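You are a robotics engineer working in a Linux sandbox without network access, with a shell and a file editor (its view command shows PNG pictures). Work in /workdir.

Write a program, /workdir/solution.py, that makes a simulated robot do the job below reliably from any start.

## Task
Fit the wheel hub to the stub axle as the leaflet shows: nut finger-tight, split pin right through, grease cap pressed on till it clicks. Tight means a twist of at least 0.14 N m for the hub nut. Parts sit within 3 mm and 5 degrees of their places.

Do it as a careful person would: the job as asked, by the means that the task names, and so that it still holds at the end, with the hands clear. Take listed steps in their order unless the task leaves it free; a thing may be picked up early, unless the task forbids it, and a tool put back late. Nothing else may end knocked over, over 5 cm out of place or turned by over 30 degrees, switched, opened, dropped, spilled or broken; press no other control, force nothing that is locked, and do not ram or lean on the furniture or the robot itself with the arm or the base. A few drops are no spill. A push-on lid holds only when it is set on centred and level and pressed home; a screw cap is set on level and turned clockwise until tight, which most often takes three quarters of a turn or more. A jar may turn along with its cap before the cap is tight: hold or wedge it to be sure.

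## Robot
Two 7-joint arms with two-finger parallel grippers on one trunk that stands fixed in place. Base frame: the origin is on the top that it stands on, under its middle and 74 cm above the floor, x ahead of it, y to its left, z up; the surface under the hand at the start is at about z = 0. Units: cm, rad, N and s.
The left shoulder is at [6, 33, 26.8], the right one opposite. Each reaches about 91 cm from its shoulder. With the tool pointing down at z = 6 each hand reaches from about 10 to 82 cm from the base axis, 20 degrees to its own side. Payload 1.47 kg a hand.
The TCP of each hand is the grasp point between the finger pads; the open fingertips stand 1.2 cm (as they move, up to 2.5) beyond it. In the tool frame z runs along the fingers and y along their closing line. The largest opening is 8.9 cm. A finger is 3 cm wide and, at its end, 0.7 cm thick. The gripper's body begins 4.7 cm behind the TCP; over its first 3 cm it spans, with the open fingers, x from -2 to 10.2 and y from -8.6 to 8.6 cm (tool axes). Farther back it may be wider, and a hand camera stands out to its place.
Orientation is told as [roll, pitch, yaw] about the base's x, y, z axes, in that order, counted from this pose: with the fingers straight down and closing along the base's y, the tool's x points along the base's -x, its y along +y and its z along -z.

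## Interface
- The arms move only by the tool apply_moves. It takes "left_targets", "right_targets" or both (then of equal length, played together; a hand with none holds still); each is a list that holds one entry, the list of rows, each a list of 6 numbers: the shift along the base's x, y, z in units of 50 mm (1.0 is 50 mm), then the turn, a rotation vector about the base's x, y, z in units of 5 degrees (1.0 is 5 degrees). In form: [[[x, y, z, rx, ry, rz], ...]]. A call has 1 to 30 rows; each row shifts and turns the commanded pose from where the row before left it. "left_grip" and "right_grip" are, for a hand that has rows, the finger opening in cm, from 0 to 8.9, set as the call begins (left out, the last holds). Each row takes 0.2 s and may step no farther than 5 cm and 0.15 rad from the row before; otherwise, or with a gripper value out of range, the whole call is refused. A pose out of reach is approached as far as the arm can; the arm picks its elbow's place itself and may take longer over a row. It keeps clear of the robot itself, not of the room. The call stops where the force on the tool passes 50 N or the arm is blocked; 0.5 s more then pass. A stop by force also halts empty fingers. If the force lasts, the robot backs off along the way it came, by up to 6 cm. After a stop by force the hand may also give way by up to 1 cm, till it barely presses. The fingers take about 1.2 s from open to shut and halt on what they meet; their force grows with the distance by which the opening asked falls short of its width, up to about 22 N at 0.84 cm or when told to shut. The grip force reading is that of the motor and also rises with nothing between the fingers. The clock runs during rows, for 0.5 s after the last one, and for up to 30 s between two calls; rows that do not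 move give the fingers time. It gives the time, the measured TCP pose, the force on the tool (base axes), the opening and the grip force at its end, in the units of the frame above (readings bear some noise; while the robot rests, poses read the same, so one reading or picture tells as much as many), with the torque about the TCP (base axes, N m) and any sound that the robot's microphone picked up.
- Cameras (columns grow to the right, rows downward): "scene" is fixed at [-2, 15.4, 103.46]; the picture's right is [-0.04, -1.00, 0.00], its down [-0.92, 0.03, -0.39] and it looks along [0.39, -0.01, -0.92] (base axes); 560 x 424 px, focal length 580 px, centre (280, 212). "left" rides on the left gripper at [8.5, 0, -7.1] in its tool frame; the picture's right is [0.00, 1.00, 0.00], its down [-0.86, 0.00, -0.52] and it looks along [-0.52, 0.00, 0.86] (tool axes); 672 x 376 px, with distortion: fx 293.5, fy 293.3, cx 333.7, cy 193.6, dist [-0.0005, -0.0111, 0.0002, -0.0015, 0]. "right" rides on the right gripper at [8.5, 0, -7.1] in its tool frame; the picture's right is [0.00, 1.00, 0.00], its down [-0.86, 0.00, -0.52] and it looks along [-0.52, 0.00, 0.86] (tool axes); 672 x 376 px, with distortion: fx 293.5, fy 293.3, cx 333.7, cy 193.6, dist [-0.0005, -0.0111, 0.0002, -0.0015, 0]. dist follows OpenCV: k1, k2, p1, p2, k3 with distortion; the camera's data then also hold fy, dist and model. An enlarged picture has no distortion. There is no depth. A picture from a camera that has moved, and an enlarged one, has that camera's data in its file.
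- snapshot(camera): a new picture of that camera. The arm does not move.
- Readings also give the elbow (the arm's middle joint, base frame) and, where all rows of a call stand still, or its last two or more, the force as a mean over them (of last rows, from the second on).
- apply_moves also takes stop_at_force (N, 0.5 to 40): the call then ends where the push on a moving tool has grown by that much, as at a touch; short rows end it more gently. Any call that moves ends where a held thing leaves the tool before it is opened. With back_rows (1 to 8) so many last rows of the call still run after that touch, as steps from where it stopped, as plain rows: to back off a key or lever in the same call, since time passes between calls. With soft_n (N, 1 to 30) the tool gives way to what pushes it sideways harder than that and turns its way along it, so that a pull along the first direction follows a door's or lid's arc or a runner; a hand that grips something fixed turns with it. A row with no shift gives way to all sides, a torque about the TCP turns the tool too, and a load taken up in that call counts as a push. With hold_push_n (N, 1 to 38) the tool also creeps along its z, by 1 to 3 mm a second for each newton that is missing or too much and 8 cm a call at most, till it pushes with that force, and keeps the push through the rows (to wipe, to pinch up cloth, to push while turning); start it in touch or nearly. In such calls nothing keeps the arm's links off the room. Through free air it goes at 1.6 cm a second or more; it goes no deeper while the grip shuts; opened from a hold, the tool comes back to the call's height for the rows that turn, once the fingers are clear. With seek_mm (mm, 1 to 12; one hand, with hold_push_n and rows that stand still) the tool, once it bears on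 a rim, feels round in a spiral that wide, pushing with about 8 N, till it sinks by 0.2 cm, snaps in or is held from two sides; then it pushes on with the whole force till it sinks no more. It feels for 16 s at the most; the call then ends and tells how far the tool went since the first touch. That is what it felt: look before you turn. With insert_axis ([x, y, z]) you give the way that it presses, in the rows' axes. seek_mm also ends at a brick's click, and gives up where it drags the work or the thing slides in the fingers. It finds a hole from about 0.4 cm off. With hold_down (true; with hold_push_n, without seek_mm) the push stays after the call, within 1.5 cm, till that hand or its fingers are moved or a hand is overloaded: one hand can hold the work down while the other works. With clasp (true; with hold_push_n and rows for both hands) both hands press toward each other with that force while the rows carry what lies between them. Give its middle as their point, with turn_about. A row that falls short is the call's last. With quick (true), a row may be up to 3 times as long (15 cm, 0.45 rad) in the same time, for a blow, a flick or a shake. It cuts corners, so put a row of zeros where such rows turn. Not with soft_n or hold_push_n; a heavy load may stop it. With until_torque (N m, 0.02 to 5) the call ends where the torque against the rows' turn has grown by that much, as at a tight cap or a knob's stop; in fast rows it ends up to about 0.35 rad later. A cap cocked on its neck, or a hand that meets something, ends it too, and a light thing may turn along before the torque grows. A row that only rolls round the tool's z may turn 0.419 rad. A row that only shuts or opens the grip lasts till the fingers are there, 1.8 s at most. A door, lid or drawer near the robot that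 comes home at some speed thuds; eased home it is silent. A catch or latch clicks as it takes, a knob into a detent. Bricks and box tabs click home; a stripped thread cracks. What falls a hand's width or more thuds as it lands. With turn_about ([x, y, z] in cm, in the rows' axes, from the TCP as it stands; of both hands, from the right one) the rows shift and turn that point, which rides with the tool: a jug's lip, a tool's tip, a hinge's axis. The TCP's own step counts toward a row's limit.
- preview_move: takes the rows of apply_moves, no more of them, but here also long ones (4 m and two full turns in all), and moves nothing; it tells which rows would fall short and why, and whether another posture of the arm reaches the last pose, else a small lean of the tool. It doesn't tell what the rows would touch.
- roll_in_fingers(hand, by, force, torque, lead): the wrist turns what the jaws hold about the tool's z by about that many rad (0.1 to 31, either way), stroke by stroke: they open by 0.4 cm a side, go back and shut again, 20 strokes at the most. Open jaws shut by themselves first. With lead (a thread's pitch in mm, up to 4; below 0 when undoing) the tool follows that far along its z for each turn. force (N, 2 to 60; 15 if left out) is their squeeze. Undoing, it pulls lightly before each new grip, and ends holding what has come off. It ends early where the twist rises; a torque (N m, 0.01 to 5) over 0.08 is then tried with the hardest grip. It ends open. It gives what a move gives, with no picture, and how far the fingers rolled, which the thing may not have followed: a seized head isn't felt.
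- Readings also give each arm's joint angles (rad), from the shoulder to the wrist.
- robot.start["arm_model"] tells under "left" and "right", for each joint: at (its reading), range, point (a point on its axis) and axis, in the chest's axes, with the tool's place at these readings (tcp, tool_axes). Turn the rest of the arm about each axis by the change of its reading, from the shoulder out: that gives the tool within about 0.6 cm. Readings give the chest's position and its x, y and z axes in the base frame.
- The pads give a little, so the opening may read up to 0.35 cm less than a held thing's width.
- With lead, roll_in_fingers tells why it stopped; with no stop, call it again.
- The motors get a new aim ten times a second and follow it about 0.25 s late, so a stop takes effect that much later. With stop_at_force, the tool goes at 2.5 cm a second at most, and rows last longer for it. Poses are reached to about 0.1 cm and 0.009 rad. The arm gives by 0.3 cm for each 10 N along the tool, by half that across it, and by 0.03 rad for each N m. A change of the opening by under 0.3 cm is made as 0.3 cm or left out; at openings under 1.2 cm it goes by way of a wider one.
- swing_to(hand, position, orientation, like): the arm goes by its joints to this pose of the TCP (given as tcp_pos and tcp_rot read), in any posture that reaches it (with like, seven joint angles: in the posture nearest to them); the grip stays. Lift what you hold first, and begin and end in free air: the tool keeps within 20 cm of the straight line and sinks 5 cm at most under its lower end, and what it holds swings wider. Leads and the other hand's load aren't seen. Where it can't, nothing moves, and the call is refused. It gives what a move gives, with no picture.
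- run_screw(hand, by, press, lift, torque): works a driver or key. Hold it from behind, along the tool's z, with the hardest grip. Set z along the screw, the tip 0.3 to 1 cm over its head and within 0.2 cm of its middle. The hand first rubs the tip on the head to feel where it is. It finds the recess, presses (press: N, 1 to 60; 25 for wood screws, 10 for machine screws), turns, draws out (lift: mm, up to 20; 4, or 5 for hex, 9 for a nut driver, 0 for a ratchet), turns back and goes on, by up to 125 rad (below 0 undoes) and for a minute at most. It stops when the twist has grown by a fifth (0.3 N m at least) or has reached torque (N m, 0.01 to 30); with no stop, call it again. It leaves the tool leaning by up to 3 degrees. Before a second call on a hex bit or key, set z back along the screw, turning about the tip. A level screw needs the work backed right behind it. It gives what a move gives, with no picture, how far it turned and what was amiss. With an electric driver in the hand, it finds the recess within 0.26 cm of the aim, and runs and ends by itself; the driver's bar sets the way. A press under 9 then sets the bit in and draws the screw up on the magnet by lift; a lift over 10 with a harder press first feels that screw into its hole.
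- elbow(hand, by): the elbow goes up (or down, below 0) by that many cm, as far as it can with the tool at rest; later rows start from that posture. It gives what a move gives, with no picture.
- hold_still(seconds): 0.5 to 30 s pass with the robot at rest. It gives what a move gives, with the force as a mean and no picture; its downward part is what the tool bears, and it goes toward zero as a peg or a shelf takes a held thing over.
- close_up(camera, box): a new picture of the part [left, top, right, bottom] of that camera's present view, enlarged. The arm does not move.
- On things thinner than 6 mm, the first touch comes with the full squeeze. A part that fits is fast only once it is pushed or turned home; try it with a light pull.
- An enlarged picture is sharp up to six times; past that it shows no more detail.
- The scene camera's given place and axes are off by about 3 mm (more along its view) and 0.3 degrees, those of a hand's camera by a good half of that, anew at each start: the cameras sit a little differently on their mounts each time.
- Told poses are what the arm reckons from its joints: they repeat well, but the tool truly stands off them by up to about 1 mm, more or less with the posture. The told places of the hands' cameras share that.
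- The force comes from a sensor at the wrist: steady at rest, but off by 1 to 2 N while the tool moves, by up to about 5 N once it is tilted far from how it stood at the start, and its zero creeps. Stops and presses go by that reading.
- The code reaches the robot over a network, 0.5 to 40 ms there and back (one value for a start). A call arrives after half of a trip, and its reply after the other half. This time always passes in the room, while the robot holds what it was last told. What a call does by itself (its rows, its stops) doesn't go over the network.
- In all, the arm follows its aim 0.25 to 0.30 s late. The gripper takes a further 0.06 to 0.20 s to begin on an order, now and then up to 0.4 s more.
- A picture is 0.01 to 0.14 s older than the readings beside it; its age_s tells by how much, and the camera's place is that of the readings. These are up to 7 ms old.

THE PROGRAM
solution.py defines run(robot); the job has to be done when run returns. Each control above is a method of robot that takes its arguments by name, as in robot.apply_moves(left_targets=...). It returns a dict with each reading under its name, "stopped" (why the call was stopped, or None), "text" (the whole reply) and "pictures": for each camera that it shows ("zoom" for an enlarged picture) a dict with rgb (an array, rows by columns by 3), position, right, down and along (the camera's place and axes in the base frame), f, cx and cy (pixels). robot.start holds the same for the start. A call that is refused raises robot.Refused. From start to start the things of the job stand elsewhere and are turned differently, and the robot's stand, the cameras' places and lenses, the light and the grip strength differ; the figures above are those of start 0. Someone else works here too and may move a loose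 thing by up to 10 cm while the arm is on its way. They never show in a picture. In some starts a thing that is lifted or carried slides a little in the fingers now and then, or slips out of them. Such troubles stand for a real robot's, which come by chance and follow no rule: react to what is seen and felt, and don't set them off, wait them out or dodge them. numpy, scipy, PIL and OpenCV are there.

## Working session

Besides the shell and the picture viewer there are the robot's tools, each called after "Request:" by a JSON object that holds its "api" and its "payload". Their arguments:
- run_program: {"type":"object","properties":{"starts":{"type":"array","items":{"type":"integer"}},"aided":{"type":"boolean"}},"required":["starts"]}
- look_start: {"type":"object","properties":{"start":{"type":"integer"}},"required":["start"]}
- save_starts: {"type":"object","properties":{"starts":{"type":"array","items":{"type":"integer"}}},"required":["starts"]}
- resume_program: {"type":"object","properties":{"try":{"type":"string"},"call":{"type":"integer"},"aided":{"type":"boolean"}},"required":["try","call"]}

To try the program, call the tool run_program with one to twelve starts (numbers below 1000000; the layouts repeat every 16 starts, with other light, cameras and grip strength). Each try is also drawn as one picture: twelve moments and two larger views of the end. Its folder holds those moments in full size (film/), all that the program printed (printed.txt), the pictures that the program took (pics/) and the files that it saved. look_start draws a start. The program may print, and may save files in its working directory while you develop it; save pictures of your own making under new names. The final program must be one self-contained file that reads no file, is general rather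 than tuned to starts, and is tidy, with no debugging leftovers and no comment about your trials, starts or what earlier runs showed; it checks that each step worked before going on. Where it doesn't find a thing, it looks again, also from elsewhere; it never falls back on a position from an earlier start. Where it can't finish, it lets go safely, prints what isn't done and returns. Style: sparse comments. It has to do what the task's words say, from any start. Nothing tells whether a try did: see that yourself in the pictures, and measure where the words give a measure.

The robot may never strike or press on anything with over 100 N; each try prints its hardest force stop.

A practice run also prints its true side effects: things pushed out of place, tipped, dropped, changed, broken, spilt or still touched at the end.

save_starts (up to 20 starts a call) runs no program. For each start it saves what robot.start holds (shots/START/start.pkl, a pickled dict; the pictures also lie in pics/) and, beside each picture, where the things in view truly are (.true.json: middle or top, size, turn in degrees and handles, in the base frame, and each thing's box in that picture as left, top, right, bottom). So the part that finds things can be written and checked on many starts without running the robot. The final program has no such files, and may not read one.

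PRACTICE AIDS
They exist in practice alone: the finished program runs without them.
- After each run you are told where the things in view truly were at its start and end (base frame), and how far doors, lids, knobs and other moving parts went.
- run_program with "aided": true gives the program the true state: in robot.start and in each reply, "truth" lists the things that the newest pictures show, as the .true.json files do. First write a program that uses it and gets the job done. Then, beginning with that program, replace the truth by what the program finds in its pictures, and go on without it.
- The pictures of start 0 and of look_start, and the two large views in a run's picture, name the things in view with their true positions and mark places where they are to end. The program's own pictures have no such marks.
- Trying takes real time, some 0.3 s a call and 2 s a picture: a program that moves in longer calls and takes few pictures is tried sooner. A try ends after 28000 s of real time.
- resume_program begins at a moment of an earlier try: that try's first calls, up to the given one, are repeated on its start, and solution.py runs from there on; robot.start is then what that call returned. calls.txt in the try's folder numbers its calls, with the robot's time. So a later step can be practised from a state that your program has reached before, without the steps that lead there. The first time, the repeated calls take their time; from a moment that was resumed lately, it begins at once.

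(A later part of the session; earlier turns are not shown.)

```bash
cd /workdir && cat src/h_stray.py
```

```text
# ---------------------------------------------------------------- parts that have got away

RIB_PAIR, RIB_PAIR_WIDTH, SHOVE = 3.25, 2.9, 5.5


@dataclass
class Reach:
    """A pose of the tool at a part that lies askew, where the fingers either shut on it or begin a stroke that shoves it."""
    position: np.ndarray
    axes: np.ndarray
    width: float = 0.0
    opening: float = 0.0
    stroke: tuple = (0.0, 0.0, 0.0)
    arm: Arm = None

    def resembles(self, other):
        turn = np.linalg.norm(turn_between(self.axes, other.axes))
        return np.linalg.norm(self.position - other.position) < 1.2 and turn < 0.4


def height_of_tips(reach):
    return (reach.position[2] + hand_points([reach.width]) @ reach.axes[2]).min()


def snatches(thing):
    """The ways to take the thing as it lies, with the closing line level, each with what speaks against it."""
    kind = thing.kind
    waist, leans = thing.foot + thing.axes @ at_height(kind.centre, kind.waist), (0, 0.3, -0.3, 0.6, -0.6)
    if kind in (LARGE, SMALL) and flat(thing.up) < 0.25 and waist[2] < thing.centre[2]:
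        for way in product(np.arange(0, 2 * PI, PI / 12), (-0.65, 0.65), (1, -1)):
            yield 6 * (kind is SMALL), Reach(*WallGrasp(kind, None, *way).pose(thing), WallGrasp.width, WallGrasp.opening)
        waist, leans = waist + 0.17 * UP, leans[:3 * (kind is SMALL)]
    width = 2 * np.interp(kind.waist, *np.transpose(kind.profile)[::-1])
    length = thing.axes[:, 0 if kind is PIN else 2]
    shifts = (0, 1.0, -1.0, 2.0, -2.0)[:5 if kind is PIN else 3]
    for turn, lean, shift, depth in product(np.arange(0, 2 * PI, PI / 12), leans, shifts, (0.7, 0.4, 0.15)):
        axes, askew = tool_axes(bearing(length) + turn, lean), abs(np.sin(turn)) * flat(length)
        if askew < 0.27:
            position = waist + axes @ [shift, 0, depth - tip_reach(width)]
            yield 8 * askew + 0.7 * abs(shift) + 0.4 / depth + abs(lean), Reach(position, axes, width, width + 1.3)


def shoves(thing, way):
    """The ways to push the thing that way with the shut fingertips, each with what speaks against it."""
    body, fingers = convex(thing.hull), hand_points([0])[len(HAND_BODY):]
    heights = [height for height in (0.08, 0.55, 1.45) if height < thing.hull[:, 2].max() - 0.15]
    endwise = 3 * abs(way @ thing.axes[:, 0]) * (thing.kind is PIN)
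    for quarter, lean, height, aside in product(range(4), (0, 0.5, -0.5), heights, (0, 0.6, -0.6)):
        axes = tool_axes(bearing(way) + quarter * PI / 2, lean)
        points = fingers @ axes.T
        tips = points[points[:, 2] < points[:, 2].min() + 0.1].mean(0)
        far_back = at_height(thing.centre + aside * np.cross(UP, way) - 15 * way, height) - tips
        run = min(body.entries(far_back + points - rise * axes[:, 2], way, 0.4).min() for rise in (0, 1.5))
        if run < 15:
            cost = 2 * abs(lean) + 2 * abs(aside) + 2 * abs(height - 0.55) + (quarter % 2 == 0) + endwise
            yield cost, Reach(far_back + run * way, axes, stroke=SHOVE * way)


def ways_down(thing, snatch):
    """The tool's axes in which the snatched thing can be set down, best first: upright, or else on its side."""
    kind, (yaw, lean) = thing.kind, yaw_and_lean(snatch.axes)
    hand = np.vstack([hand_points([snatch.width]), HAND_BODY * [1.15, 1, 1]])
    load = (thing.hull - snatch.position) @ snatch.axes
    ways = []
    for end in np.arange(-1.2, 0.8, 0.1):
        turn = turned(heading(yaw + PI / 2) * (lean - end))
        axes, upright = turn @ snatch.axes, (turn @ thing.up)[2]
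        tilt = np.arccos(np.clip(upright if kind.underside else abs(upright), -1, 1))
        fall = (load @ axes[2]).min() - (hand @ axes[2]).min()
        if fall < 0.5:
            cost = 2 * tilt if tilt < 0.8 else 3 + 6 * abs(tilt - kind.on_side) + 25 * max(0, tilt - kind.on_side - 0.45)
            ways.append((cost + 3 * max(fall, 0) + 0.5 * abs(end), axes))
    return sorted(ways, key=lambda way: way[0])


def crowding(gap):
    return np.interp(gap, [-0.7, -0.3, 0, 0.4, 1.5], [25, 10, 3, 0.8, 0], left=np.inf)


class Rescue(Handling):
    """Finding a part again, and standing it upright on the bench."""

    def __init__(self, robot):
        super().__init__(robot)
        self.dead_ends = []

    def take(self, kind, tried):
        if kind not in self.loose:
            self.recover(kind)
        hold = self.pick(kind, tried)
        if kind is SEAL and hold.grasp.lean and sum(grasp.lean != 0 for grasp in tried) < 3:
            # once round the axle the rubber springs back, and a slanted grip would lose it
            self.last_seen = self.carry_to_open([self.arm.aim_axes])
            return self.take(kind, tried)
        return hold

    def recover(self, kind):
        near, self.last_seen = self.arm.position if self.last_seen is None else self.last_seen, None
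        tried, before, in_vain = [], None, 0
        for _ in range(8):
            thing, view = self.track_down(kind, near, wary=in_vain > 2)
            standing, near = recognise(view, kind, thing.foot if kind is PIN else thing.centre, 0.6), thing.centre
            level = abs(thing.axes[2, 0]) < 0.14 and flat(thing.up) < 0.6 if kind is PIN else thing.up[2] > 0.985
            if level and standing.quality > 0.38 and np.linalg.norm(standing.centre - thing.centre) < 0.5:
                if self.plan_grasp(standing, []):
                    self.loose[kind] = standing
                    return
            in_vain += before is not None and abs(flat(thing.up) - flat(before.up)) < 0.2
            before = thing
            remedy = self.remedy(thing, tried, in_vain)
            try:
                near = remedy()
            except Trouble:
                self.put_back()
        raise Lost(f"the {kind.name} could not be stood upright")

    def remedy(self, thing, tried, in_vain):
        """A step that brings the thing nearer to standing in the open, and gives the place where it should be then."""
        if clearance(thing.centre[None] - 0.6 * UP, self.rest) < 0 and in_vain % 3 == 2 * (thing.kind is not PIN):
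            return partial(self.tip_rest, thing)
        snatch = self.plan_snatch(thing, tried)
        awkward = thing.kind is PIN or clearance(thing.hull, self.obstacles(self.arm)) < 4
        shove = (snatch is None or awkward and in_vain % 2) and self.plan_shove(thing, tried)
        if snatch or shove:
            tried.append(shove or snatch)
            return partial(self.shove if shove else self.turn_up, thing, tried[-1])
        for other in sorted(self.loose.values(), key=lambda other: flat(other.middle - thing.centre) - other.radius):
            if other.foot[2] < RIB_TOP / 2 and clearance(thing.hull, solids_of(other)) < 5 and self.plan_grasp(other, []):
                return partial(self.make_room, thing, other.kind)
        self.dead_ends.append(thing.centre)
        raise Lost(f"there is no room to take the {thing.kind.name}")

    def make_room(self, thing, neighbour):
        self.pick(neighbour, [])
        self.loose[neighbour] = Thing(neighbour, at_height(self.carry_to_open([self.arm.aim_axes]), 0))
        return thing.centre

    def suspects(self, near):
        """Places where a stray may lie, each with its span and the heights of what would bear it."""
        seen = []
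        for count, _ in enumerate(self.tour(near)):
            places = [(place, size + 0.5, (0.3,)) for place, size in self.odd_patches([])
                      if all(flat(place - other) + size > span + 0.5 for other, span, _ in seen)]
            seen += places
            if count == (flat(near - self.axle) > 12):
                places += [(self.axle + 4.5 * heading(self.hole + k * PI / 2) + 6 * UP, 4.5, (1.5, 5.0, 8.7))
                           for k in range(4)]
            yield from sorted(places, key=lambda entry: flat(entry[0] - near) + 2 * entry[0][2])

    def track_down(self, kind, near, wary):
        """The part in its pose, and a view of it. Unless wary, a faint likeness will do where something plainly lies."""
        known, sights = (self.stack, self.loose_solids() + self.room[:-1] + [arm.column for arm in self.arms]), []
        for place, span, grounds in self.suspects(near):
            views = self.views_of(place, span + kind.radius)
            thing = fit_stray(views, kind, place, span, grounds, *known) if views[1:] else Thing(kind, place)
            if thing.quality > 0.25 and flat(thing.centre - self.axle) > 1:
                likely = thing.quality > 0.43 or not wary and np.linalg.norm(thing.centre - place) < 2
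                if likely and all(flat(thing.centre - end) > 3 for end in self.dead_ends):
                    return thing, views[0]
                sights.append((thing, views[0]))
        if not sights:
            raise Lost(f"the {kind.name} was not found")
        return max(sights, key=lambda sight: sight[0].quality)

    def views_of(self, place, half):
        """Close pictures of the place from up to three sides."""
        arm, solids, points = self.arm, self.obstacles(self.arm), hand_points([WIDE_OPEN])
        spots, poses = place + circles([(1.2, 0, 0), (0.5, 2.5, 0)], count=6).points, []
        for roll, height in product(np.linspace(-2.6, 2.6, 14), (19, 25, 32)):
            yaw = arm.outward_yaw(place) - roll
            position, axes = at_height(place - 0.15 * (height - place[2]) * heading(yaw), height), tool_axes(yaw)
            camera = position + axes @ arm.mount[0]
            if arm.can_take(position, axes) and arm.clearance(position, axes, points, solids) > 1:
                hidden = np.any([solid.hides(camera, spots) for solid in solids], axis=0).mean()
                poses.append((0.04 * height + 4 * hidden, yaw, position, axes))
        chosen, views = [], []
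        for _ in range(min(3, len(poses))):
            chosen.append(min(poses, key=lambda pose: pose[0] + sum(np.cos(pose[1] - other[1]) for other in chosen)))
        for _, _, position, axes in chosen:
            with suppress(HeldUp):
                self.travel(position, axes, WIDE_OPEN)
                views.append(arm.close_up(place, half))
        return views

    def choose(self, ways, tried):
        """The best of the reaches for either arm, if there is room for one."""
        ways = [(cost + 4 * sum(reach.resembles(other) for other in tried), reach) for cost, reach in ways]
        least, chosen = np.inf, None
        for arm in (self.arm, self.other(self.arm)):
            solids = self.obstacles(arm)
            for cost, reach in sorted(ways, key=lambda way: way[0]):
                cost += 8 * (arm is not self.arm)
                places = reach.position + np.vstack([np.outer([0, 1.5, 4, HOVER], -reach.axes[:, 2]), reach.stroke])
                if cost < least and all(arm.can_take(place, reach.axes) for place in places[[0, 3, 4]]):
                    points = hand_points([reach.opening, reach.width])
                    cost += arm.strain(reach.position, reach.axes)
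                    cost += crowding(min(arm.clearance(place, reach.axes, points, solids) for place in places))
                    if cost < least:
                        least, chosen = cost, replace(reach, arm=arm)
        return chosen

    def plan_snatch(self, thing, tried):
        ways = [(cost + down, snatch) for cost, snatch in snatches(thing) if height_of_tips(snatch) > -0.12
                for down, _ in ways_down(thing, snatch)[:1]]
        return self.choose(ways, tried)

    def plan_shove(self, thing, tried):
        solids, ways = self.obstacles(self.arm) + MAST_FITTINGS + [self.arm.column], []
        for way in map(heading, np.arange(0, 2 * PI, PI / 12)):
            room = [clearance(thing.hull + run * way, solids) for run in np.linspace(0, SHOVE, 6)]
            on_bench = min(flat(spot - thing.centre - SHOVE * way) for spot in self.bare_spots)
            if min(room) > min(room[0], 0) - 0.1 and room[-1] > min(room[0] + 1, 3) and on_bench < 10:
                ways += [(cost + 1.5 * max(0, 5 - room[-1]) + 0.2 * on_bench, shove) for cost, shove in shoves(thing, way)]
        return self.choose(ways, tried)

    def shove(self, thing, reach):
        arm, down = reach.arm, reach.axes[:, 2]
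        self.use(arm)
        self.travel(reach.position - HOVER * down, reach.axes, 0)
        arm.move(reach.position + 0.4 * down * (thing.kind is PIN), step=0.2, stop_at_force=3)
        if (reach.position - arm.position) @ down < 0.5:
            arm.shift(0.05 * UP * bool(arm.stopped))
            arm.shift(reach.stroke, step=0.3, stop_at_force=6)
            arm.shift(-0.1 * reach.stroke)
        arm.shift(-HOVER * down, step=1.0)
        return thing.centre + reach.stroke

    def free_place(self, axes, centre):
        """The tool's pose, tilted like the axes, that suits best for setting down a load with that centre."""
        arm, points = self.arm, hand_points([6.0])
        solids = self.obstacles(arm) + MAST_FITTINGS
        spots = [(0.03 * flat(spot - arm.aim) + 0.8 * max(0, 9 - clearance(spot[None], solids + [arm.column])), spot)
                 for spot in self.bare_spots]
        least, chosen = 8, None
        for cost, spot in sorted(spots, key=lambda entry: entry[0]):
            for spin in np.arange(0, 2 * PI, PI / 6) * (cost < least):
                spun = turned(UP * spin) @ axes
                position, yaw = at_height(spot - spun @ centre, 3.5), yaw_and_lean(spun)[0]
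                poses = [(position, spun), (position + HOVER * UP, spun), (position - HOVER * spun[:, 2], spun)]
                poses += [(spot + 2 * UP - 2 * again[:, 2], again) for again in (tool_axes(yaw), tool_axes(yaw, 0.6))]
                if cost < least and all(arm.can_take(*pose) for pose in poses):
                    total = cost + max(arm.strain(*pose) + crowding(arm.clearance(*pose, points, solids) - 1)
                                       for pose in poses)
                    if total < least:
                        least, chosen = total, (position, spun)
        return chosen

    def seize(self, snatch, squeeze, thin=False):
        """Feels down to the pose, or to the ground under a thin thing, and shuts the fingers there."""
        arm, down = self.arm, snatch.axes[:, 2]
        draw_in = tip_reach(snatch.width) - tip_reach(snatch.opening) + 0.1
        self.travel(snatch.position - HOVER * down, snatch.axes, snatch.opening)
        arm.move(snatch.position + (draw_in + 0.4 * thin) * down, step=0.2, stop_at_force=3)
        if (snatch.position - arm.position) @ down > 0.5:
            arm.move(snatch.position - HOVER * down)
            raise Trouble("the fingers did not get round the part")
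        arm.shift(-draw_in * down * (not thin))
        arm.grip(squeeze)
        if not arm.holding():
            arm.grip(snatch.opening)
            arm.move(snatch.position - HOVER * down)
            raise Trouble("the fingers missed the part")
        self.way_back = arm.aim, arm.aim_axes, snatch.opening

    def set_down(self, position, opening):
        arm = self.arm
        arm.move(position - 0.4 * UP, step=0.2, stop_at_force=2.5)
        arm.play([np.zeros(6)] * 3, opening)
        self.way_back, self.load = None, np.zeros((0, 3))
        arm.shift(-HOVER * arm.aim_axes[:, 2], step=1.0)

    def carry_to_open(self, attitudes):
        """Sets the load down at a free place, with the tool in the first of the attitudes that there is room for."""
        centre, (*origin, opening) = self.load.mean(0), self.way_back
        position, axes = next(filter(None, (self.free_place(axes, centre) for axes in attitudes)), origin)
        position = at_height(position, -(np.vstack([self.load, hand_points([self.arm.opening])]) @ axes[2]).min())
        self.travel(position + HOVER * UP, axes)
        self.set_down(position, opening)
        return position + axes @ centre

    def turn_up(self, thing, snatch):
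        """Takes the thing to a free place and sets it down as nearly upright as the wrist allows."""
        self.use(snatch.arm)
        self.seize(snatch, thing.kind.squeeze, thing.kind is PIN)
        self.load = (thing.hull - snatch.position) @ snatch.axes
        if not self.arm.shift(-HOVER * snatch.axes[:, 2], step=1.0, stop_at_force=10):
            raise Trouble(f"the {thing.kind.name} could not be lifted")
        return self.carry_to_open(axes for _, axes in ways_down(thing, snatch))

    def tip_rest(self, thing):
        """Takes the parts rest by two of its ribs, lets the thing slide off on to the bench, and sets the rest back."""
        arm, points = self.arm, hand_points([RIB_PAIR_WIDTH + 1.6])
        solids = self.room + self.stack + self.loose_solids(under=RIB_TOP / 2)
        middle, along = self.rest_pose
        side = -np.sign((thing.centre - middle) @ along)

        def poses(middle, yaw, lean):
            position = middle + side * RIB_PAIR * along + (0.85 + tip_reach(RIB_PAIR_WIDTH)) * UP
            slide, tipped = -np.sign(lean) * heading(yaw), tool_axes(yaw, lean)
            edge = at_height(position + 2.2 * slide, 0)
            above = edge + 0.3 * UP + tipped @ tool_axes(yaw).T @ (position - edge)
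            return [(position, tool_axes(yaw)), (position + 2 * UP + 8 * slide, tool_axes(yaw)), (above + 8 * slide, tipped),
                    (above, tipped), (position + 2 * UP, tool_axes(yaw))]

        def cost(way):
            ahead = middle - np.sign(way[1]) * np.outer([5, 8, 11], heading(way[0]))
            room = clearance(np.vstack([ahead + k * along for k in (-4, 0, 4)]), solids)
            return max(50 * (not arm.can_take(*pose)) + arm.strain(*pose) + crowding(arm.clearance(*pose, points, solids))
                       for pose in poses(middle, *way)) + 3 * max(0, 3 - room) - abs(way[1])

        way = min(product(bearing(along) + np.array([PI, -PI]) / 2, (-0.9, -0.7, 0.65)), key=cost)
        position, axes = poses(middle, *way)[0]
        self.travel(position + 12 * UP, axes, WIDE_OPEN)
        self.note_rest(arm.close_up(middle, 5.5))
        (position, axes), *tipping = poses(self.rest_pose[0], *way)
        self.seize(Reach(position, axes, RIB_PAIR_WIDTH, RIB_PAIR_WIDTH + 1.6), 0)
        arm.shift(2 * UP, step=0.5)
        for pose in tipping:
            arm.move(*pose, step=0.7)
        self.set_down(position + 0.3 * UP, RIB_PAIR_WIDTH + 1.6)
        return tipping[2][0]
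```

Request:
{"api": "run_program", "payload": {"starts": [149,150,151,152,153,154,155,156,157,158,159,160], "aided": false}}

```text
start 149: the program ran to its end; ended at 568 s after 383 calls; force stops 0; side effects: none; picture: runs/072_start149/film.png
truly, at the start (base frame, cm): brown grease seal middle [26.1, 48.0, 0.4], turned 19.0 degrees; large taper bearing middle [44.4, 38.7, 0.8], turned 136.0 degrees; black bearing spacer middle [26.3, 36.0, 1.1], turned -104.0 degrees; wheel hub middle [49.8, 24.4, 2.7], turned 132.0 degrees; small taper bearing middle [60.0, 33.7, 0.7], turned 122.0 degrees; thrust washer middle [13.9, 8.5, 1.5], turned -114.0 degrees; slotted nut lock middle [12.4, 16.3, 0.9], turned 165.0 degrees; orange centring ring middle [40.1, 8.9, 0.5], turned 174.0 degrees; hub nut middle [37.2, 27.0, 0.5], turned -26.0 degrees; grease cap middle [24.3, 13.6, 1.9], turned -123.0 degrees; leaflet middle [54.7, -0.2, 13.3], turned -132.0 degrees
truly, at the end (base frame, cm): brown grease seal middle [33.9, 19.8, 4.6], turned -46.0 degrees; large taper bearing middle [33.9, 19.8, 5.8], turned 126.0 degrees; black bearing spacer middle [33.9, 19.8, 7.6], turned -143.0 degrees; wheel hub middle [33.9, 19.9, 7.8], turned 133.0 degrees; small taper bearing middle [33.9, 19.8, 9.5], turned 80.0 degrees; thrust washer middle [33.9, 19.8, 10.4], turned -70.0 degrees; slotted nut lock middle [34.0, 19.9, 11.9], turned -135.0 degrees; split pin middle [34.0, 19.9, 12.2], turned -136.0 degrees; orange centring ring middle [33.9, 19.9, 8.6], turned -133.0 degrees; hub nut middle [33.9, 19.8, 11.2], turned -107.0 degrees; grease cap middle [33.9, 19.9, 11.6], turned -8.0 degrees

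start 150: the program ran to its end; ended at 581 s after 396 calls; force stops 0; side effects: none; picture: runs/072_start150/film.png
truly, at the start (base frame, cm): brown grease seal middle [17.1, -1.2, 0.4], turned 71.0 degrees; large taper bearing middle [44.1, -20.9, 0.8], turned -22.0 degrees; black bearing spacer middle [25.9, -20.8, 1.1], turned 67.0 degrees; wheel hub middle [30.1, -6.7, 2.7], turned -142.0 degrees; small taper bearing middle [37.8, 0.9, 0.7], turned 130.0 degrees; thrust washer middle [64.8, -20.6, 1.5], turned -39.0 degrees; slotted nut lock middle [35.4, -38.2, 0.9], turned 5.0 degrees; split pin middle [69.6, -24.6, 1.5], turned -39.0 degrees; orange centring ring middle [58.0, -26.3, 0.5], turned -162.0 degrees; hub nut middle [36.7, -25.7, 0.5], turned -160.0 degrees; grease cap middle [48.8, -13.5, 1.9], turned -60.0 degrees; leaflet middle [54.7, 10.0, 13.3], turned -50.0 degrees
truly, at the end (base frame, cm): brown grease seal middle [36.8, -15.6, 4.6], turned 6.0 degrees; large taper bearing middle [36.8, -15.6, 5.8], turned -120.0 degrees; black bearing spacer middle [36.8, -15.6, 7.6], turned 37.0 degrees; wheel hub middle [36.8, -15.6, 7.8], turned 137.0 degrees; small taper bearing middle [36.8, -15.6, 9.5], turned 83.0 degrees; thrust washer middle [36.7, -15.5, 10.4], turned 20.0 degrees; slotted nut lock middle [36.8, -15.5, 11.9], turned 14.0 degrees; orange centring ring middle [36.8, -15.6, 8.6], turned -126.0 degrees; hub nut middle [36.8, -15.6, 11.2], turned -15.0 degrees; grease cap middle [36.8, -15.6, 11.6], turned -64.0 degrees

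start 151: the program ran to its end; ended at 736 s after 486 calls; force stops 0; side effects: none; picture: runs/072_start151/film.png
truly, at the start (base frame, cm): brown grease seal middle [26.7, -18.1, 0.4], turned 151.0 degrees; large taper bearing middle [17.2, -29.1, 0.8], turned -137.0 degrees; black bearing spacer middle [11.5, -19.3, 1.1], turned -115.0 degrees; wheel hub middle [27.9, 3.3, 2.7], turned 34.0 degrees; small taper bearing middle [14.9, -3.3, 0.7], turned 116.0 degrees; thrust washer middle [50.9, -18.5, 1.5], turned -17.0 degrees; slotted nut lock middle [38.1, -4.1, 0.9], turned 54.0 degrees; split pin middle [56.9, -20.2, 1.5], turned -17.0 degrees; orange centring ring middle [72.2, -32.8, 0.5], turned 132.0 degrees; hub nut middle [35.2, -33.4, 0.5], turned 145.0 degrees; grease cap middle [39.2, -26.3, 1.9], turned 57.0 degrees; leaflet middle [62.0, -1.6, 13.3], turned -52.0 degrees; ribbed parts rest middle [54.1, -19.4, 0.7], turned -17.0 degrees
truly, at the end (base frame, cm): brown grease seal middle [36.7, -15.6, 4.6], turned 135.0 degrees; large taper bearing middle [36.7, -15.6, 5.8], turned -128.0 degrees; black bearing spacer middle [36.8, -15.5, 7.6], turned -156.0 degrees; wheel hub middle [36.7, -15.5, 7.8], turned 47.0 degrees; small taper bearing middle [36.8, -15.5, 9.5], turned 85.0 degrees; thrust washer middle [36.7, -15.6, 10.4], turned 90.0 degrees; slotted nut lock middle [36.8, -15.5, 11.9], turned 16.0 degrees; orange centring ring middle [36.8, -15.5, 8.6], turned -167.0 degrees; hub nut middle [36.8, -15.6, 11.2], turned -75.0 degrees; grease cap middle [36.7, -15.5, 11.6], turned 151.0 degrees

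start 152: the program ran to its end; ended at 613 s after 383 calls; force stops 0; side effects: none; picture: runs/072_start152/film.png
truly, at the start (base frame, cm): brown grease seal middle [23.2, 19.7, 0.4], turned -66.0 degrees; large taper bearing middle [25.2, -19.8, 0.8], turned 165.0 degrees; black bearing spacer middle [16.3, -23.6, 1.1], turned 88.0 degrees; wheel hub middle [23.7, 0.9, 2.7], turned 83.0 degrees; small taper bearing middle [45.5, -4.4, 0.7], turned -126.0 degrees; thrust washer middle [43.4, -23.3, 1.5], turned -36.0 degrees; slotted nut lock middle [69.7, -32.2, 0.9], turned 18.0 degrees; split pin middle [48.3, -27.0, 1.5], turned -36.0 degrees; orange centring ring middle [45.6, -39.5, 0.5], turned 99.0 degrees; hub nut middle [36.5, -30.7, 0.5], turned -22.0 degrees; grease cap middle [50.9, -16.2, 1.9], turned 118.0 degrees; leaflet middle [60.0, 1.4, 13.3], turned -45.0 degrees; ribbed parts rest middle [46.0, -25.3, 0.7], turned -36.0 degrees
truly, at the end (base frame, cm): brown grease seal middle [36.8, -15.6, 4.6], turned -122.0 degrees; large taper bearing middle [36.8, -15.6, 5.8], turned -135.0 degrees; black bearing spacer middle [36.8, -15.6, 7.6], turned 78.0 degrees; wheel hub middle [36.8, -15.6, 7.8], turned 136.0 degrees; small taper bearing middle [36.8, -15.6, 9.5], turned 89.0 degrees; thrust washer middle [36.8, -15.6, 10.4], turned 37.0 degrees; slotted nut lock middle [36.8, -15.6, 11.9], turned 75.0 degrees; split pin middle [36.6, -15.5, 12.2], turned -45.0 degrees; orange centring ring middle [36.8, -15.6, 8.6], turned 151.0 degrees; hub nut middle [36.8, -15.6, 11.2], turned -15.0 degrees; grease cap middle [36.8, -15.6, 11.6], turned 163.0 degrees

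start 153: the program ran to its end; ended at 525 s after 358 calls; force stops 0; side effects: none; picture: runs/072_start153/film.png
truly, at the start (base frame, cm): brown grease seal middle [34.9, 4.3, 0.4], turned 55.0 degrees; large taper bearing middle [22.2, -32.1, 0.8], turned -173.0 degrees; black bearing spacer middle [12.2, -4.9, 1.1], turned 98.0 degrees; wheel hub middle [25.9, -16.5, 2.7], turned -117.0 degrees; small taper bearing middle [38.8, -13.9, 0.7], turned 120.0 degrees; thrust washer middle [28.6, -48.0, 1.5], turned -83.0 degrees; slotted nut lock middle [46.7, -21.7, 0.9], turned 75.0 degrees; split pin middle [29.4, -54.1, 1.5], turned -83.0 degrees; orange centring ring middle [26.4, -69.3, 0.5], turned -119.0 degrees; hub nut middle [17.5, -39.2, 0.5], turned -50.0 degrees; grease cap middle [37.3, -35.9, 1.9], turned -126.0 degrees; leaflet middle [63.9, -18.9, 13.3], turned -86.0 degrees
truly, at the end (base frame, cm): brown grease seal middle [35.0, -27.0, 4.6], turned 20.0 degrees; large taper bearing middle [35.0, -27.0, 5.8], turned 140.0 degrees; black bearing spacer middle [35.0, -27.0, 7.6], turned 38.0 degrees; wheel hub middle [35.0, -27.0, 7.8], turned -178.0 degrees; small taper bearing middle [35.0, -27.0, 9.5], turned 91.0 degrees; thrust washer middle [34.9, -27.0, 10.4], turned -25.0 degrees; slotted nut lock middle [35.0, -26.9, 11.9], turned 29.0 degrees; split pin middle [34.9, -26.8, 12.2], turned -89.0 degrees; orange centring ring middle [35.0, -26.9, 8.6], turned -59.0 degrees; hub nut middle [35.0, -27.0, 11.2], turned 0.0 degrees; grease cap middle [35.0, -27.0, 11.6], turned -36.0 degrees

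start 154: the program ran to its end; ended at 566 s after 375 calls; force stops 0; side effects: none; picture: runs/072_start154/film.png
truly, at the start (base frame, cm): brown grease seal middle [9.9, 9.3, 0.4], turned 87.0 degrees; large taper bearing middle [19.2, -23.9, 0.8], turned -95.0 degrees; black bearing spacer middle [16.3, -13.0, 1.1], turned -49.0 degrees; wheel hub middle [21.5, 1.5, 2.7], turned 74.0 degrees; small taper bearing middle [21.1, 19.9, 0.7], turned -66.0 degrees; thrust washer middle [53.2, -28.7, 1.5], turned -75.0 degrees; slotted nut lock middle [23.4, -34.4, 0.9], turned 36.0 degrees; split pin middle [54.7, -34.7, 1.5], turned -75.0 degrees; orange centring ring middle [48.6, -48.4, 0.5], turned 129.0 degrees; hub nut middle [34.9, -21.6, 0.5], turned 110.0 degrees; grease cap middle [44.9, -19.7, 1.9], turned 90.0 degrees; leaflet middle [52.8, 0.4, 13.3], turned -43.0 degrees
truly, at the end (base frame, cm): brown grease seal middle [29.7, -15.5, 4.6], turned 52.0 degrees; large taper bearing middle [29.7, -15.6, 5.8], turned -163.0 degrees; black bearing spacer middle [29.7, -15.6, 7.6], turned -125.0 degrees; wheel hub middle [29.6, -15.6, 7.8], turned 47.0 degrees; small taper bearing middle [29.7, -15.6, 9.5], turned 20.0 degrees; thrust washer middle [29.7, -15.6, 10.4], turned 18.0 degrees; slotted nut lock middle [29.7, -15.6, 11.9], turned 75.0 degrees; orange centring ring middle [29.6, -15.6, 8.6], turned -165.0 degrees; hub nut middle [29.7, -15.6, 11.2], turned 165.0 degrees; grease cap middle [29.6, -15.6, 11.6], turned 115.0 degrees

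start 155: the program ran to its end; ended at 660 s after 430 calls; force stops 0; side effects: none; picture: runs/072_start155/film.png
truly, at the start (base frame, cm): brown grease seal middle [38.0, -34.2, 0.4], turned -36.0 degrees; large taper bearing middle [31.3, 14.5, 0.8], turned 39.0 degrees; black bearing spacer middle [18.0, -24.8, 1.1], turned -19.0 degrees; wheel hub middle [32.1, -4.1, 2.7], turned -68.0 degrees; small taper bearing middle [16.5, 18.8, 0.7], turned 46.0 degrees; thrust washer middle [54.5, -36.6, 1.5], turned -25.0 degrees; slotted nut lock middle [49.2, -9.7, 0.9], turned -99.0 degrees; split pin middle [60.1, -39.2, 1.5], turned -25.0 degrees; orange centring ring middle [42.1, -49.8, 0.5], turned -176.0 degrees; hub nut middle [29.4, -31.0, 0.5], turned -9.0 degrees; grease cap middle [45.4, -29.3, 1.9], turned 14.0 degrees; leaflet middle [61.9, 1.9, 13.3], turned -42.0 degrees; ribbed parts rest middle [57.5, -38.0, 0.7], turned -25.0 degrees
truly, at the end (base frame, cm): brown grease seal middle [36.8, -15.6, 4.6], turned -7.0 degrees; large taper bearing middle [36.8, -15.6, 5.8], turned 10.0 degrees; black bearing spacer middle [36.8, -15.6, 7.6], turned -24.0 degrees; wheel hub middle [36.8, -15.6, 7.8], turned -136.0 degrees; small taper bearing middle [36.8, -15.6, 9.5], turned 112.0 degrees; thrust washer middle [36.7, -15.6, 10.4], turned 26.0 degrees; slotted nut lock middle [36.8, -15.6, 11.9], turned -45.0 degrees; orange centring ring middle [36.8, -15.6, 8.6], turned -151.0 degrees; hub nut middle [36.8, -15.6, 11.2], turned -15.0 degrees; grease cap middle [36.8, -15.6, 11.6], turned 53.0 degrees

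start 156: the program ran to its end; ended at 598 s after 404 calls; force stops 0; side effects: none; picture: runs/072_start156/film.png
truly, at the start (base frame, cm): brown grease seal middle [14.7, -6.4, 0.4], turned -11.0 degrees; large taper bearing middle [42.5, 7.7, 0.8], turned -37.0 degrees; black bearing spacer middle [19.4, -17.9, 1.1], turned -1.0 degrees; wheel hub middle [40.9, -11.0, 2.7], turned -163.0 degrees; small taper bearing middle [6.8, -20.9, 0.7], turned 69.0 degrees; thrust washer middle [42.6, -48.3, 1.5], turned -98.0 degrees; slotted nut lock middle [29.6, -57.7, 0.9], turned -114.0 degrees; split pin middle [41.8, -54.4, 1.5], turned -98.0 degrees; orange centring ring middle [21.1, -28.2, 0.5], turned -53.0 degrees; hub nut middle [31.1, -37.7, 0.5], turned 123.0 degrees; grease cap middle [42.0, -37.8, 1.9], turned 174.0 degrees; ribbed parts rest middle [42.2, -51.5, 0.7], turned -98.0 degrees; leaflet middle [63.1, -29.9, 13.3], turned -81.0 degrees
truly, at the end (base frame, cm): brown grease seal middle [35.0, -27.0, 4.6], turned -67.0 degrees; large taper bearing middle [35.0, -27.0, 5.8], turned -71.0 degrees; black bearing spacer middle [35.0, -27.0, 7.6], turned -36.0 degrees; wheel hub middle [35.0, -27.0, 7.8], turned -178.0 degrees; small taper bearing middle [35.0, -27.0, 9.5], turned -15.0 degrees; thrust washer middle [35.0, -27.0, 10.4], turned -24.0 degrees; slotted nut lock middle [35.0, -27.0, 11.9], turned -34.0 degrees; split pin middle [35.0, -26.8, 12.2], turned -90.0 degrees; orange centring ring middle [34.9, -27.0, 8.6], turned -103.0 degrees; hub nut middle [35.0, -27.0, 11.2], turned -120.0 degrees; grease cap middle [35.0, -27.0, 11.6], turned -90.0 degrees

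start 157: the program ran to its end; ended at 628 s after 398 calls; force stops 0; side effects: none; picture: runs/072_start157/film.png
truly, at the start (base frame, cm): brown grease seal middle [14.7, -14.1, 0.4], turned -85.0 degrees; large taper bearing middle [23.7, -24.7, 0.8], turned 64.0 degrees; black bearing spacer middle [17.2, 12.5, 1.1], turned -51.0 degrees; wheel hub middle [23.0, 2.7, 2.7], turned 59.0 degrees; small taper bearing middle [8.2, 4.2, 0.7], turned 36.0 degrees; thrust washer middle [46.6, -32.1, 1.5], turned -72.0 degrees; slotted nut lock middle [29.4, -19.8, 0.9], turned 3.0 degrees; split pin middle [48.5, -38.0, 1.5], turned -72.0 degrees; orange centring ring middle [62.2, -28.0, 0.5], turned 29.0 degrees; hub nut middle [35.1, -22.6, 0.5], turned -109.0 degrees; grease cap middle [44.9, -12.7, 1.9], turned 86.0 degrees; leaflet middle [56.9, 4.1, 13.3], turned -55.0 degrees; ribbed parts rest middle [47.6, -35.3, 0.7], turned -72.0 degrees
truly, at the end (base frame, cm): brown grease seal middle [29.7, -8.5, 4.6], turned -114.0 degrees; large taper bearing middle [29.7, -8.5, 5.8], turned 22.0 degrees; black bearing spacer middle [29.7, -8.5, 7.6], turned 14.0 degrees; wheel hub middle [29.6, -8.5, 7.8], turned 47.0 degrees; thrust washer middle [29.7, -8.5, 10.4], turned 21.0 degrees; slotted nut lock middle [29.7, -8.5, 11.9], turned 135.0 degrees; split pin middle [29.7, -8.4, 12.2], turned -45.0 degrees; orange centring ring middle [29.6, -8.5, 8.6], turned 62.0 degrees; hub nut middle [29.7, -8.5, 11.2], turned -15.0 degrees; grease cap middle [29.6, -8.5, 11.6], turned 130.0 degrees

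start 158: the program ran to its end; ended at 2732 s after 1401 calls; force stops 0; side effects: wh spacer on the floor; picture: runs/072_start158/film.png
truly, at the start (base frame, cm): large taper bearing middle [67.8, 35.9, 0.8], turned 151.0 degrees; black bearing spacer middle [45.2, 34.3, 1.1], turned -121.0 degrees; wheel hub middle [53.0, 27.4, 2.7], turned 133.0 degrees; small taper bearing middle [25.9, 46.2, 0.7], turned 32.0 degrees; thrust washer middle [20.2, 12.2, 1.5], turned -139.0 degrees; slotted nut lock middle [39.4, 14.4, 0.9], turned -54.0 degrees; split pin middle [15.5, 8.1, 1.5], turned -139.0 degrees; orange centring ring middle [19.5, -19.7, 0.5], turned 62.0 degrees; hub nut middle [10.4, 12.7, 0.5], turned 129.0 degrees; grease cap middle [32.8, 8.3, 1.9], turned -87.0 degrees; leaflet middle [55.0, 3.2, 13.3], turned -133.0 degrees; ribbed parts rest middle [17.7, 10.0, 0.7], turned -139.0 degrees
truly, at the end (base frame, cm): brown grease seal middle [34.0, 19.8, 4.6], turned -85.0 degrees; large taper bearing middle [33.9, 19.8, 5.8], turned 122.0 degrees; wheel hub middle [53.0, 27.4, 2.7], turned 133.0 degrees; thrust washer middle [20.2, 12.2, 1.5], turned -139.0 degrees; slotted nut lock middle [39.4, 14.4, 0.9], turned -54.0 degrees; split pin middle [15.5, 8.1, 1.5], turned -139.0 degrees; orange centring ring middle [19.5, -19.7, 0.5], turned 62.0 degrees; hub nut middle [10.4, 12.7, 0.5], turned 129.0 degrees; grease cap middle [32.8, 8.3, 1.9], turned -87.0 degrees
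Stopped: the bearing spacer was not found. Not fitted: bearing spacer, wheel hub, small bearing, thrust washer, hub nut, nut lock, split pin, centring ring, grease cap.

start 159: the program ran to its end; ended at 599 s after 393 calls; force stops 0; side effects: none; picture: runs/072_start159/film.png
truly, at the start (base frame, cm): brown grease seal middle [23.4, -19.8, 0.4], turned 163.0 degrees; large taper bearing middle [31.5, -1.8, 0.8], turned 69.0 degrees; black bearing spacer middle [3.4, 13.4, 1.1], turned -46.0 degrees; wheel hub middle [20.8, 4.6, 2.7], turned -60.0 degrees; small taper bearing middle [32.3, -24.9, 0.7], turned -74.0 degrees; thrust washer middle [53.9, -25.0, 1.5], turned -59.0 degrees; slotted nut lock middle [43.5, -31.4, 0.9], turned 25.0 degrees; split pin middle [57.1, -30.3, 1.5], turned -59.0 degrees; orange centring ring middle [68.6, -36.8, 0.5], turned -178.0 degrees; hub nut middle [42.4, -24.8, 0.5], turned 58.0 degrees; grease cap middle [46.3, -14.5, 1.9], turned 61.0 degrees; leaflet middle [51.9, 4.3, 13.3], turned -51.0 degrees
truly, at the end (base frame, cm): brown grease seal middle [33.3, -12.0, 4.6], turned 126.0 degrees; large taper bearing middle [33.2, -12.1, 5.8], turned 151.0 degrees; wheel hub middle [33.2, -12.1, 7.8], turned -46.0 degrees; small taper bearing middle [33.2, -12.0, 9.5], turned 102.0 degrees; thrust washer middle [33.2, -12.1, 10.4], turned 21.0 degrees; slotted nut lock middle [33.2, -12.1, 11.9], turned 75.0 degrees; orange centring ring middle [33.2, -12.1, 8.6], turned -130.0 degrees; hub nut middle [33.2, -12.0, 11.2], turned 165.0 degrees; grease cap middle [33.2, -12.1, 11.6], turned 126.0 degrees

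start 160: the program ran to its end; ended at 571 s after 398 calls; force stops 0; side effects: none; picture: runs/072_start160/film.png
truly, at the start (base frame, cm): brown grease seal middle [30.3, 34.1, 0.4], turned -131.0 degrees; large taper bearing middle [57.2, 23.3, 0.8], turned 108.0 degrees; black bearing spacer middle [37.2, 23.3, 1.1], turned 34.0 degrees; wheel hub middle [47.9, 13.7, 2.7], turned 133.0 degrees; small taper bearing middle [46.4, 41.8, 0.7], turned -117.0 degrees; thrust washer middle [30.2, -6.7, 1.5], turned -117.0 degrees; slotted nut lock middle [18.1, 12.1, 0.9], turned 91.0 degrees; split pin middle [27.4, -12.2, 1.5], turned -117.0 degrees; orange centring ring middle [12.4, 19.0, 0.5], turned -136.0 degrees; hub nut middle [12.6, 6.0, 0.5], turned -91.0 degrees; grease cap middle [26.4, 5.5, 1.9], turned -73.0 degrees; leaflet middle [60.0, -0.7, 13.3], turned -140.0 degrees; ribbed parts rest middle [28.7, -9.6, 0.7], turned -117.0 degrees
truly, at the end (base frame, cm): brown grease seal middle [33.9, 12.7, 4.6], turned -166.0 degrees; large taper bearing middle [33.9, 12.8, 5.8], turned 79.0 degrees; black bearing spacer middle [33.9, 12.7, 7.6], turned -36.0 degrees; wheel hub middle [33.9, 12.8, 7.8], turned 136.0 degrees; small taper bearing middle [33.9, 12.7, 9.5], turned -171.0 degrees; slotted nut lock middle [33.9, 12.7, 11.9], turned 105.0 degrees; orange centring ring middle [33.9, 12.8, 8.6], turned -116.0 degrees; hub nut middle [33.9, 12.7, 11.2], turned -45.0 degrees; grease cap middle [33.9, 12.8, 11.6], turned -7.0 degrees
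```

View /workdir/runs/072_start158/film.png

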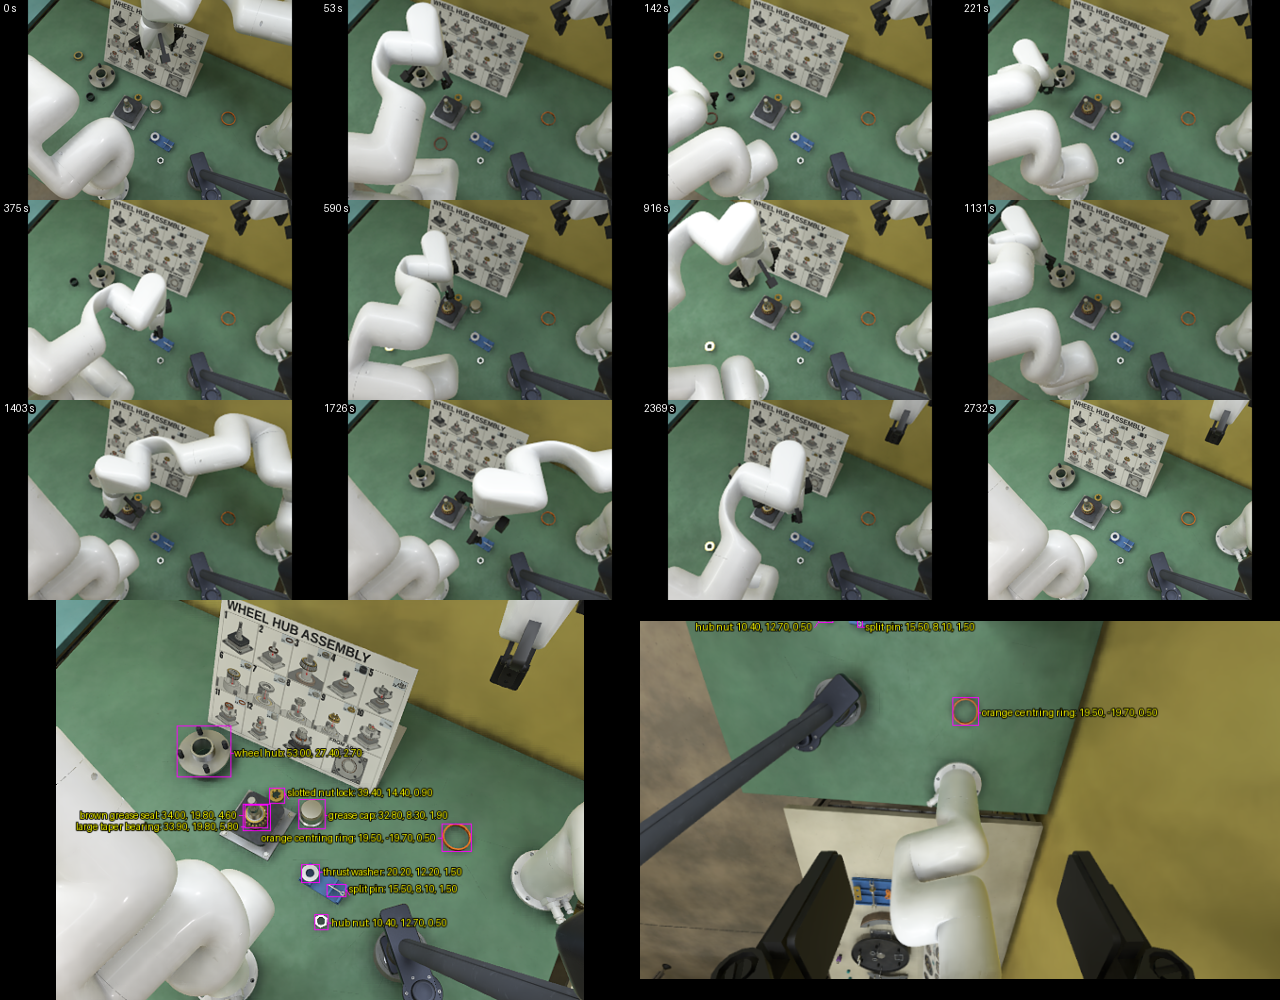

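```bash
cd /workdir && cp solution.py tmp/final_072.py && ls runs/072_start158 runs/072_start158/film | head -40; ls runs/072_start158/pics | wc -l; sed -n 1,175p runs/072_start158/calls.txt | cut -c1-220
```

```text
runs/072_start158:
calls.txt
film
film.png
pics
printed.txt
solution.py

runs/072_start158/film:
00_0s.png
01_53s.png
02_142s.png
03_221s.png
04_375s.png
05_590s.png
06_916s.png
07_1131s.png
08_1403s.png
09_1726s.png
10_2369s.png
11_2732s.png
764
1 2.6 s apply_moves
2 5.8 s apply_moves
3 5.8 s snapshot
4 5.8 s snapshot
5 6.1 s close_up
6 8.3 s swing_to
7 14.4 s apply_moves
8 15.5 s swing_to
9 18.6 s apply_moves
10 18.6 s close_up
11 22.2 s apply_moves
12 23.4 s swing_to
13 24.4 s apply_moves
14 24.4 s close_up
15 25.4 s apply_moves
16 27.8 s apply_moves
17 27.8 s close_up
18 29.8 s apply_moves
19 31.0 s swing_to
20 31.9 s apply_moves
21 32.0 s close_up
22 35.6 s apply_moves
23 36.7 s swing_to
24 36.7 s close_up
25 37.7 s apply_moves
26 40.1 s apply_moves
27 40.1 s close_up
28 41.0 s apply_moves
29 43.0 s apply_moves
30 44.0 s apply_moves
31 46.5 s apply_moves
32 47.9 s apply_moves
33 49.4 s apply_moves
34 52.5 s apply_moves
35 52.5 s snapshot
36 52.6 s close_up
37 53.4 s close_up
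38 54.1 s close_up
39 55.2 s close_up
40 56.5 s close_up
41 57.0 s close_up
42 60.8 s apply_moves
43 60.8 s snapshot
44 61.0 s close_up
45 61.6 s close_up
46 62.2 s close_up
47 63.5 s close_up
48 64.6 s close_up
49 68.4 s apply_moves
50 69.8 s swing_to
51 70.5 s apply_moves
52 71.3 s apply_moves
53 71.3 s snapshot
54 71.4 s close_up
55 72.0 s close_up
56 72.7 s close_up
57 77.3 s apply_moves
58 79.7 s apply_moves
59 80.4 s apply_moves
60 80.5 s close_up
61 81.3 s apply_moves
62 84.0 s apply_moves
63 84.8 s apply_moves
64 88.2 s apply_moves
65 89.0 s apply_moves
66 90.3 s apply_moves
67 91.1 s apply_moves
68 92.6 s apply_moves
69 95.0 s apply_moves
70 95.8 s apply_moves
71 96.5 s apply_moves
72 103.1 s apply_moves
73 105.1 s apply_moves
74 106.9 s apply_moves
75 109.0 s apply_moves
76 110.8 s apply_moves
77 112.4 s apply_moves
78 113.1 s apply_moves
79 113.9 s apply_moves
80 113.9 s snapshot
81 118.9 s apply_moves
82 120.0 s swing_to
83 121.2 s apply_moves
84 121.9 s apply_moves
85 122.0 s close_up
86 127.6 s apply_moves
87 128.9 s swing_to
88 129.7 s apply_moves
89 130.4 s apply_moves
90 130.4 s close_up
91 133.7 s apply_moves
92 134.4 s apply_moves
93 135.2 s apply_moves
94 135.2 s close_up
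95 140.3 s apply_moves
96 141.6 s apply_moves
97 141.7 s close_up
98 142.5 s apply_moves
99 145.3 s apply_moves
100 146.0 s apply_moves
101 149.5 s apply_moves
102 150.3 s apply_moves
103 151.6 s apply_moves
104 152.4 s apply_moves
105 154.0 s apply_moves
106 155.4 s apply_moves
107 157.8 s apply_moves
108 158.8 s swing_to
109 159.8 s apply_moves
110 159.8 s close_up
111 160.8 s apply_moves
112 161.5 s apply_moves
113 167.3 s apply_moves
114 168.5 s apply_moves
115 170.4 s apply_moves
116 170.4 s close_up
117 177.2 s apply_moves
118 178.6 s apply_moves
119 178.6 s close_up
120 179.4 s apply_moves
121 182.2 s apply_moves
122 182.9 s apply_moves
123 184.9 s apply_moves
124 186.3 s apply_moves
125 187.8 s apply_moves
126 189.3 s apply_moves
127 192.8 s apply_moves
128 193.8 s apply_moves
129 194.6 s apply_moves
130 194.6 s close_up
131 195.4 s apply_moves
132 196.2 s apply_moves
133 196.9 s apply_moves
134 198.7 s apply_moves
135 199.8 s apply_moves
136 200.8 s apply_moves
137 203.8 s apply_moves
138 204.9 s swing_to
139 205.7 s apply_moves
140 206.4 s apply_moves
141 206.5 s close_up
142 209.1 s apply_moves
143 210.2 s swing_to
144 211.5 s apply_moves
145 212.3 s apply_moves
146 212.3 s close_up
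147 213.1 s apply_moves
148 215.9 s apply_moves
149 216.6 s apply_moves
150 218.6 s apply_moves
151 219.8 s apply_moves
152 221.3 s apply_moves
153 222.7 s apply_moves
154 224.3 s apply_moves
155 226.1 s apply_moves
156 227.8 s apply_moves
157 227.9 s close_up
158 231.6 s apply_moves
159 233.0 s swing_to
160 233.7 s apply_moves
161 233.8 s close_up
162 235.5 s apply_moves
163 238.5 s apply_moves
164 239.6 s swing_to
165 239.6 s snapshot
166 244.2 s apply_moves
167 245.6 s swing_to
168 246.7 s apply_moves
169 247.5 s apply_moves
170 247.5 s close_up
171 253.1 s apply_moves
172 254.6 s swing_to
173 255.4 s apply_moves
174 255.4 s close_up
175 258.6 s apply_moves
```

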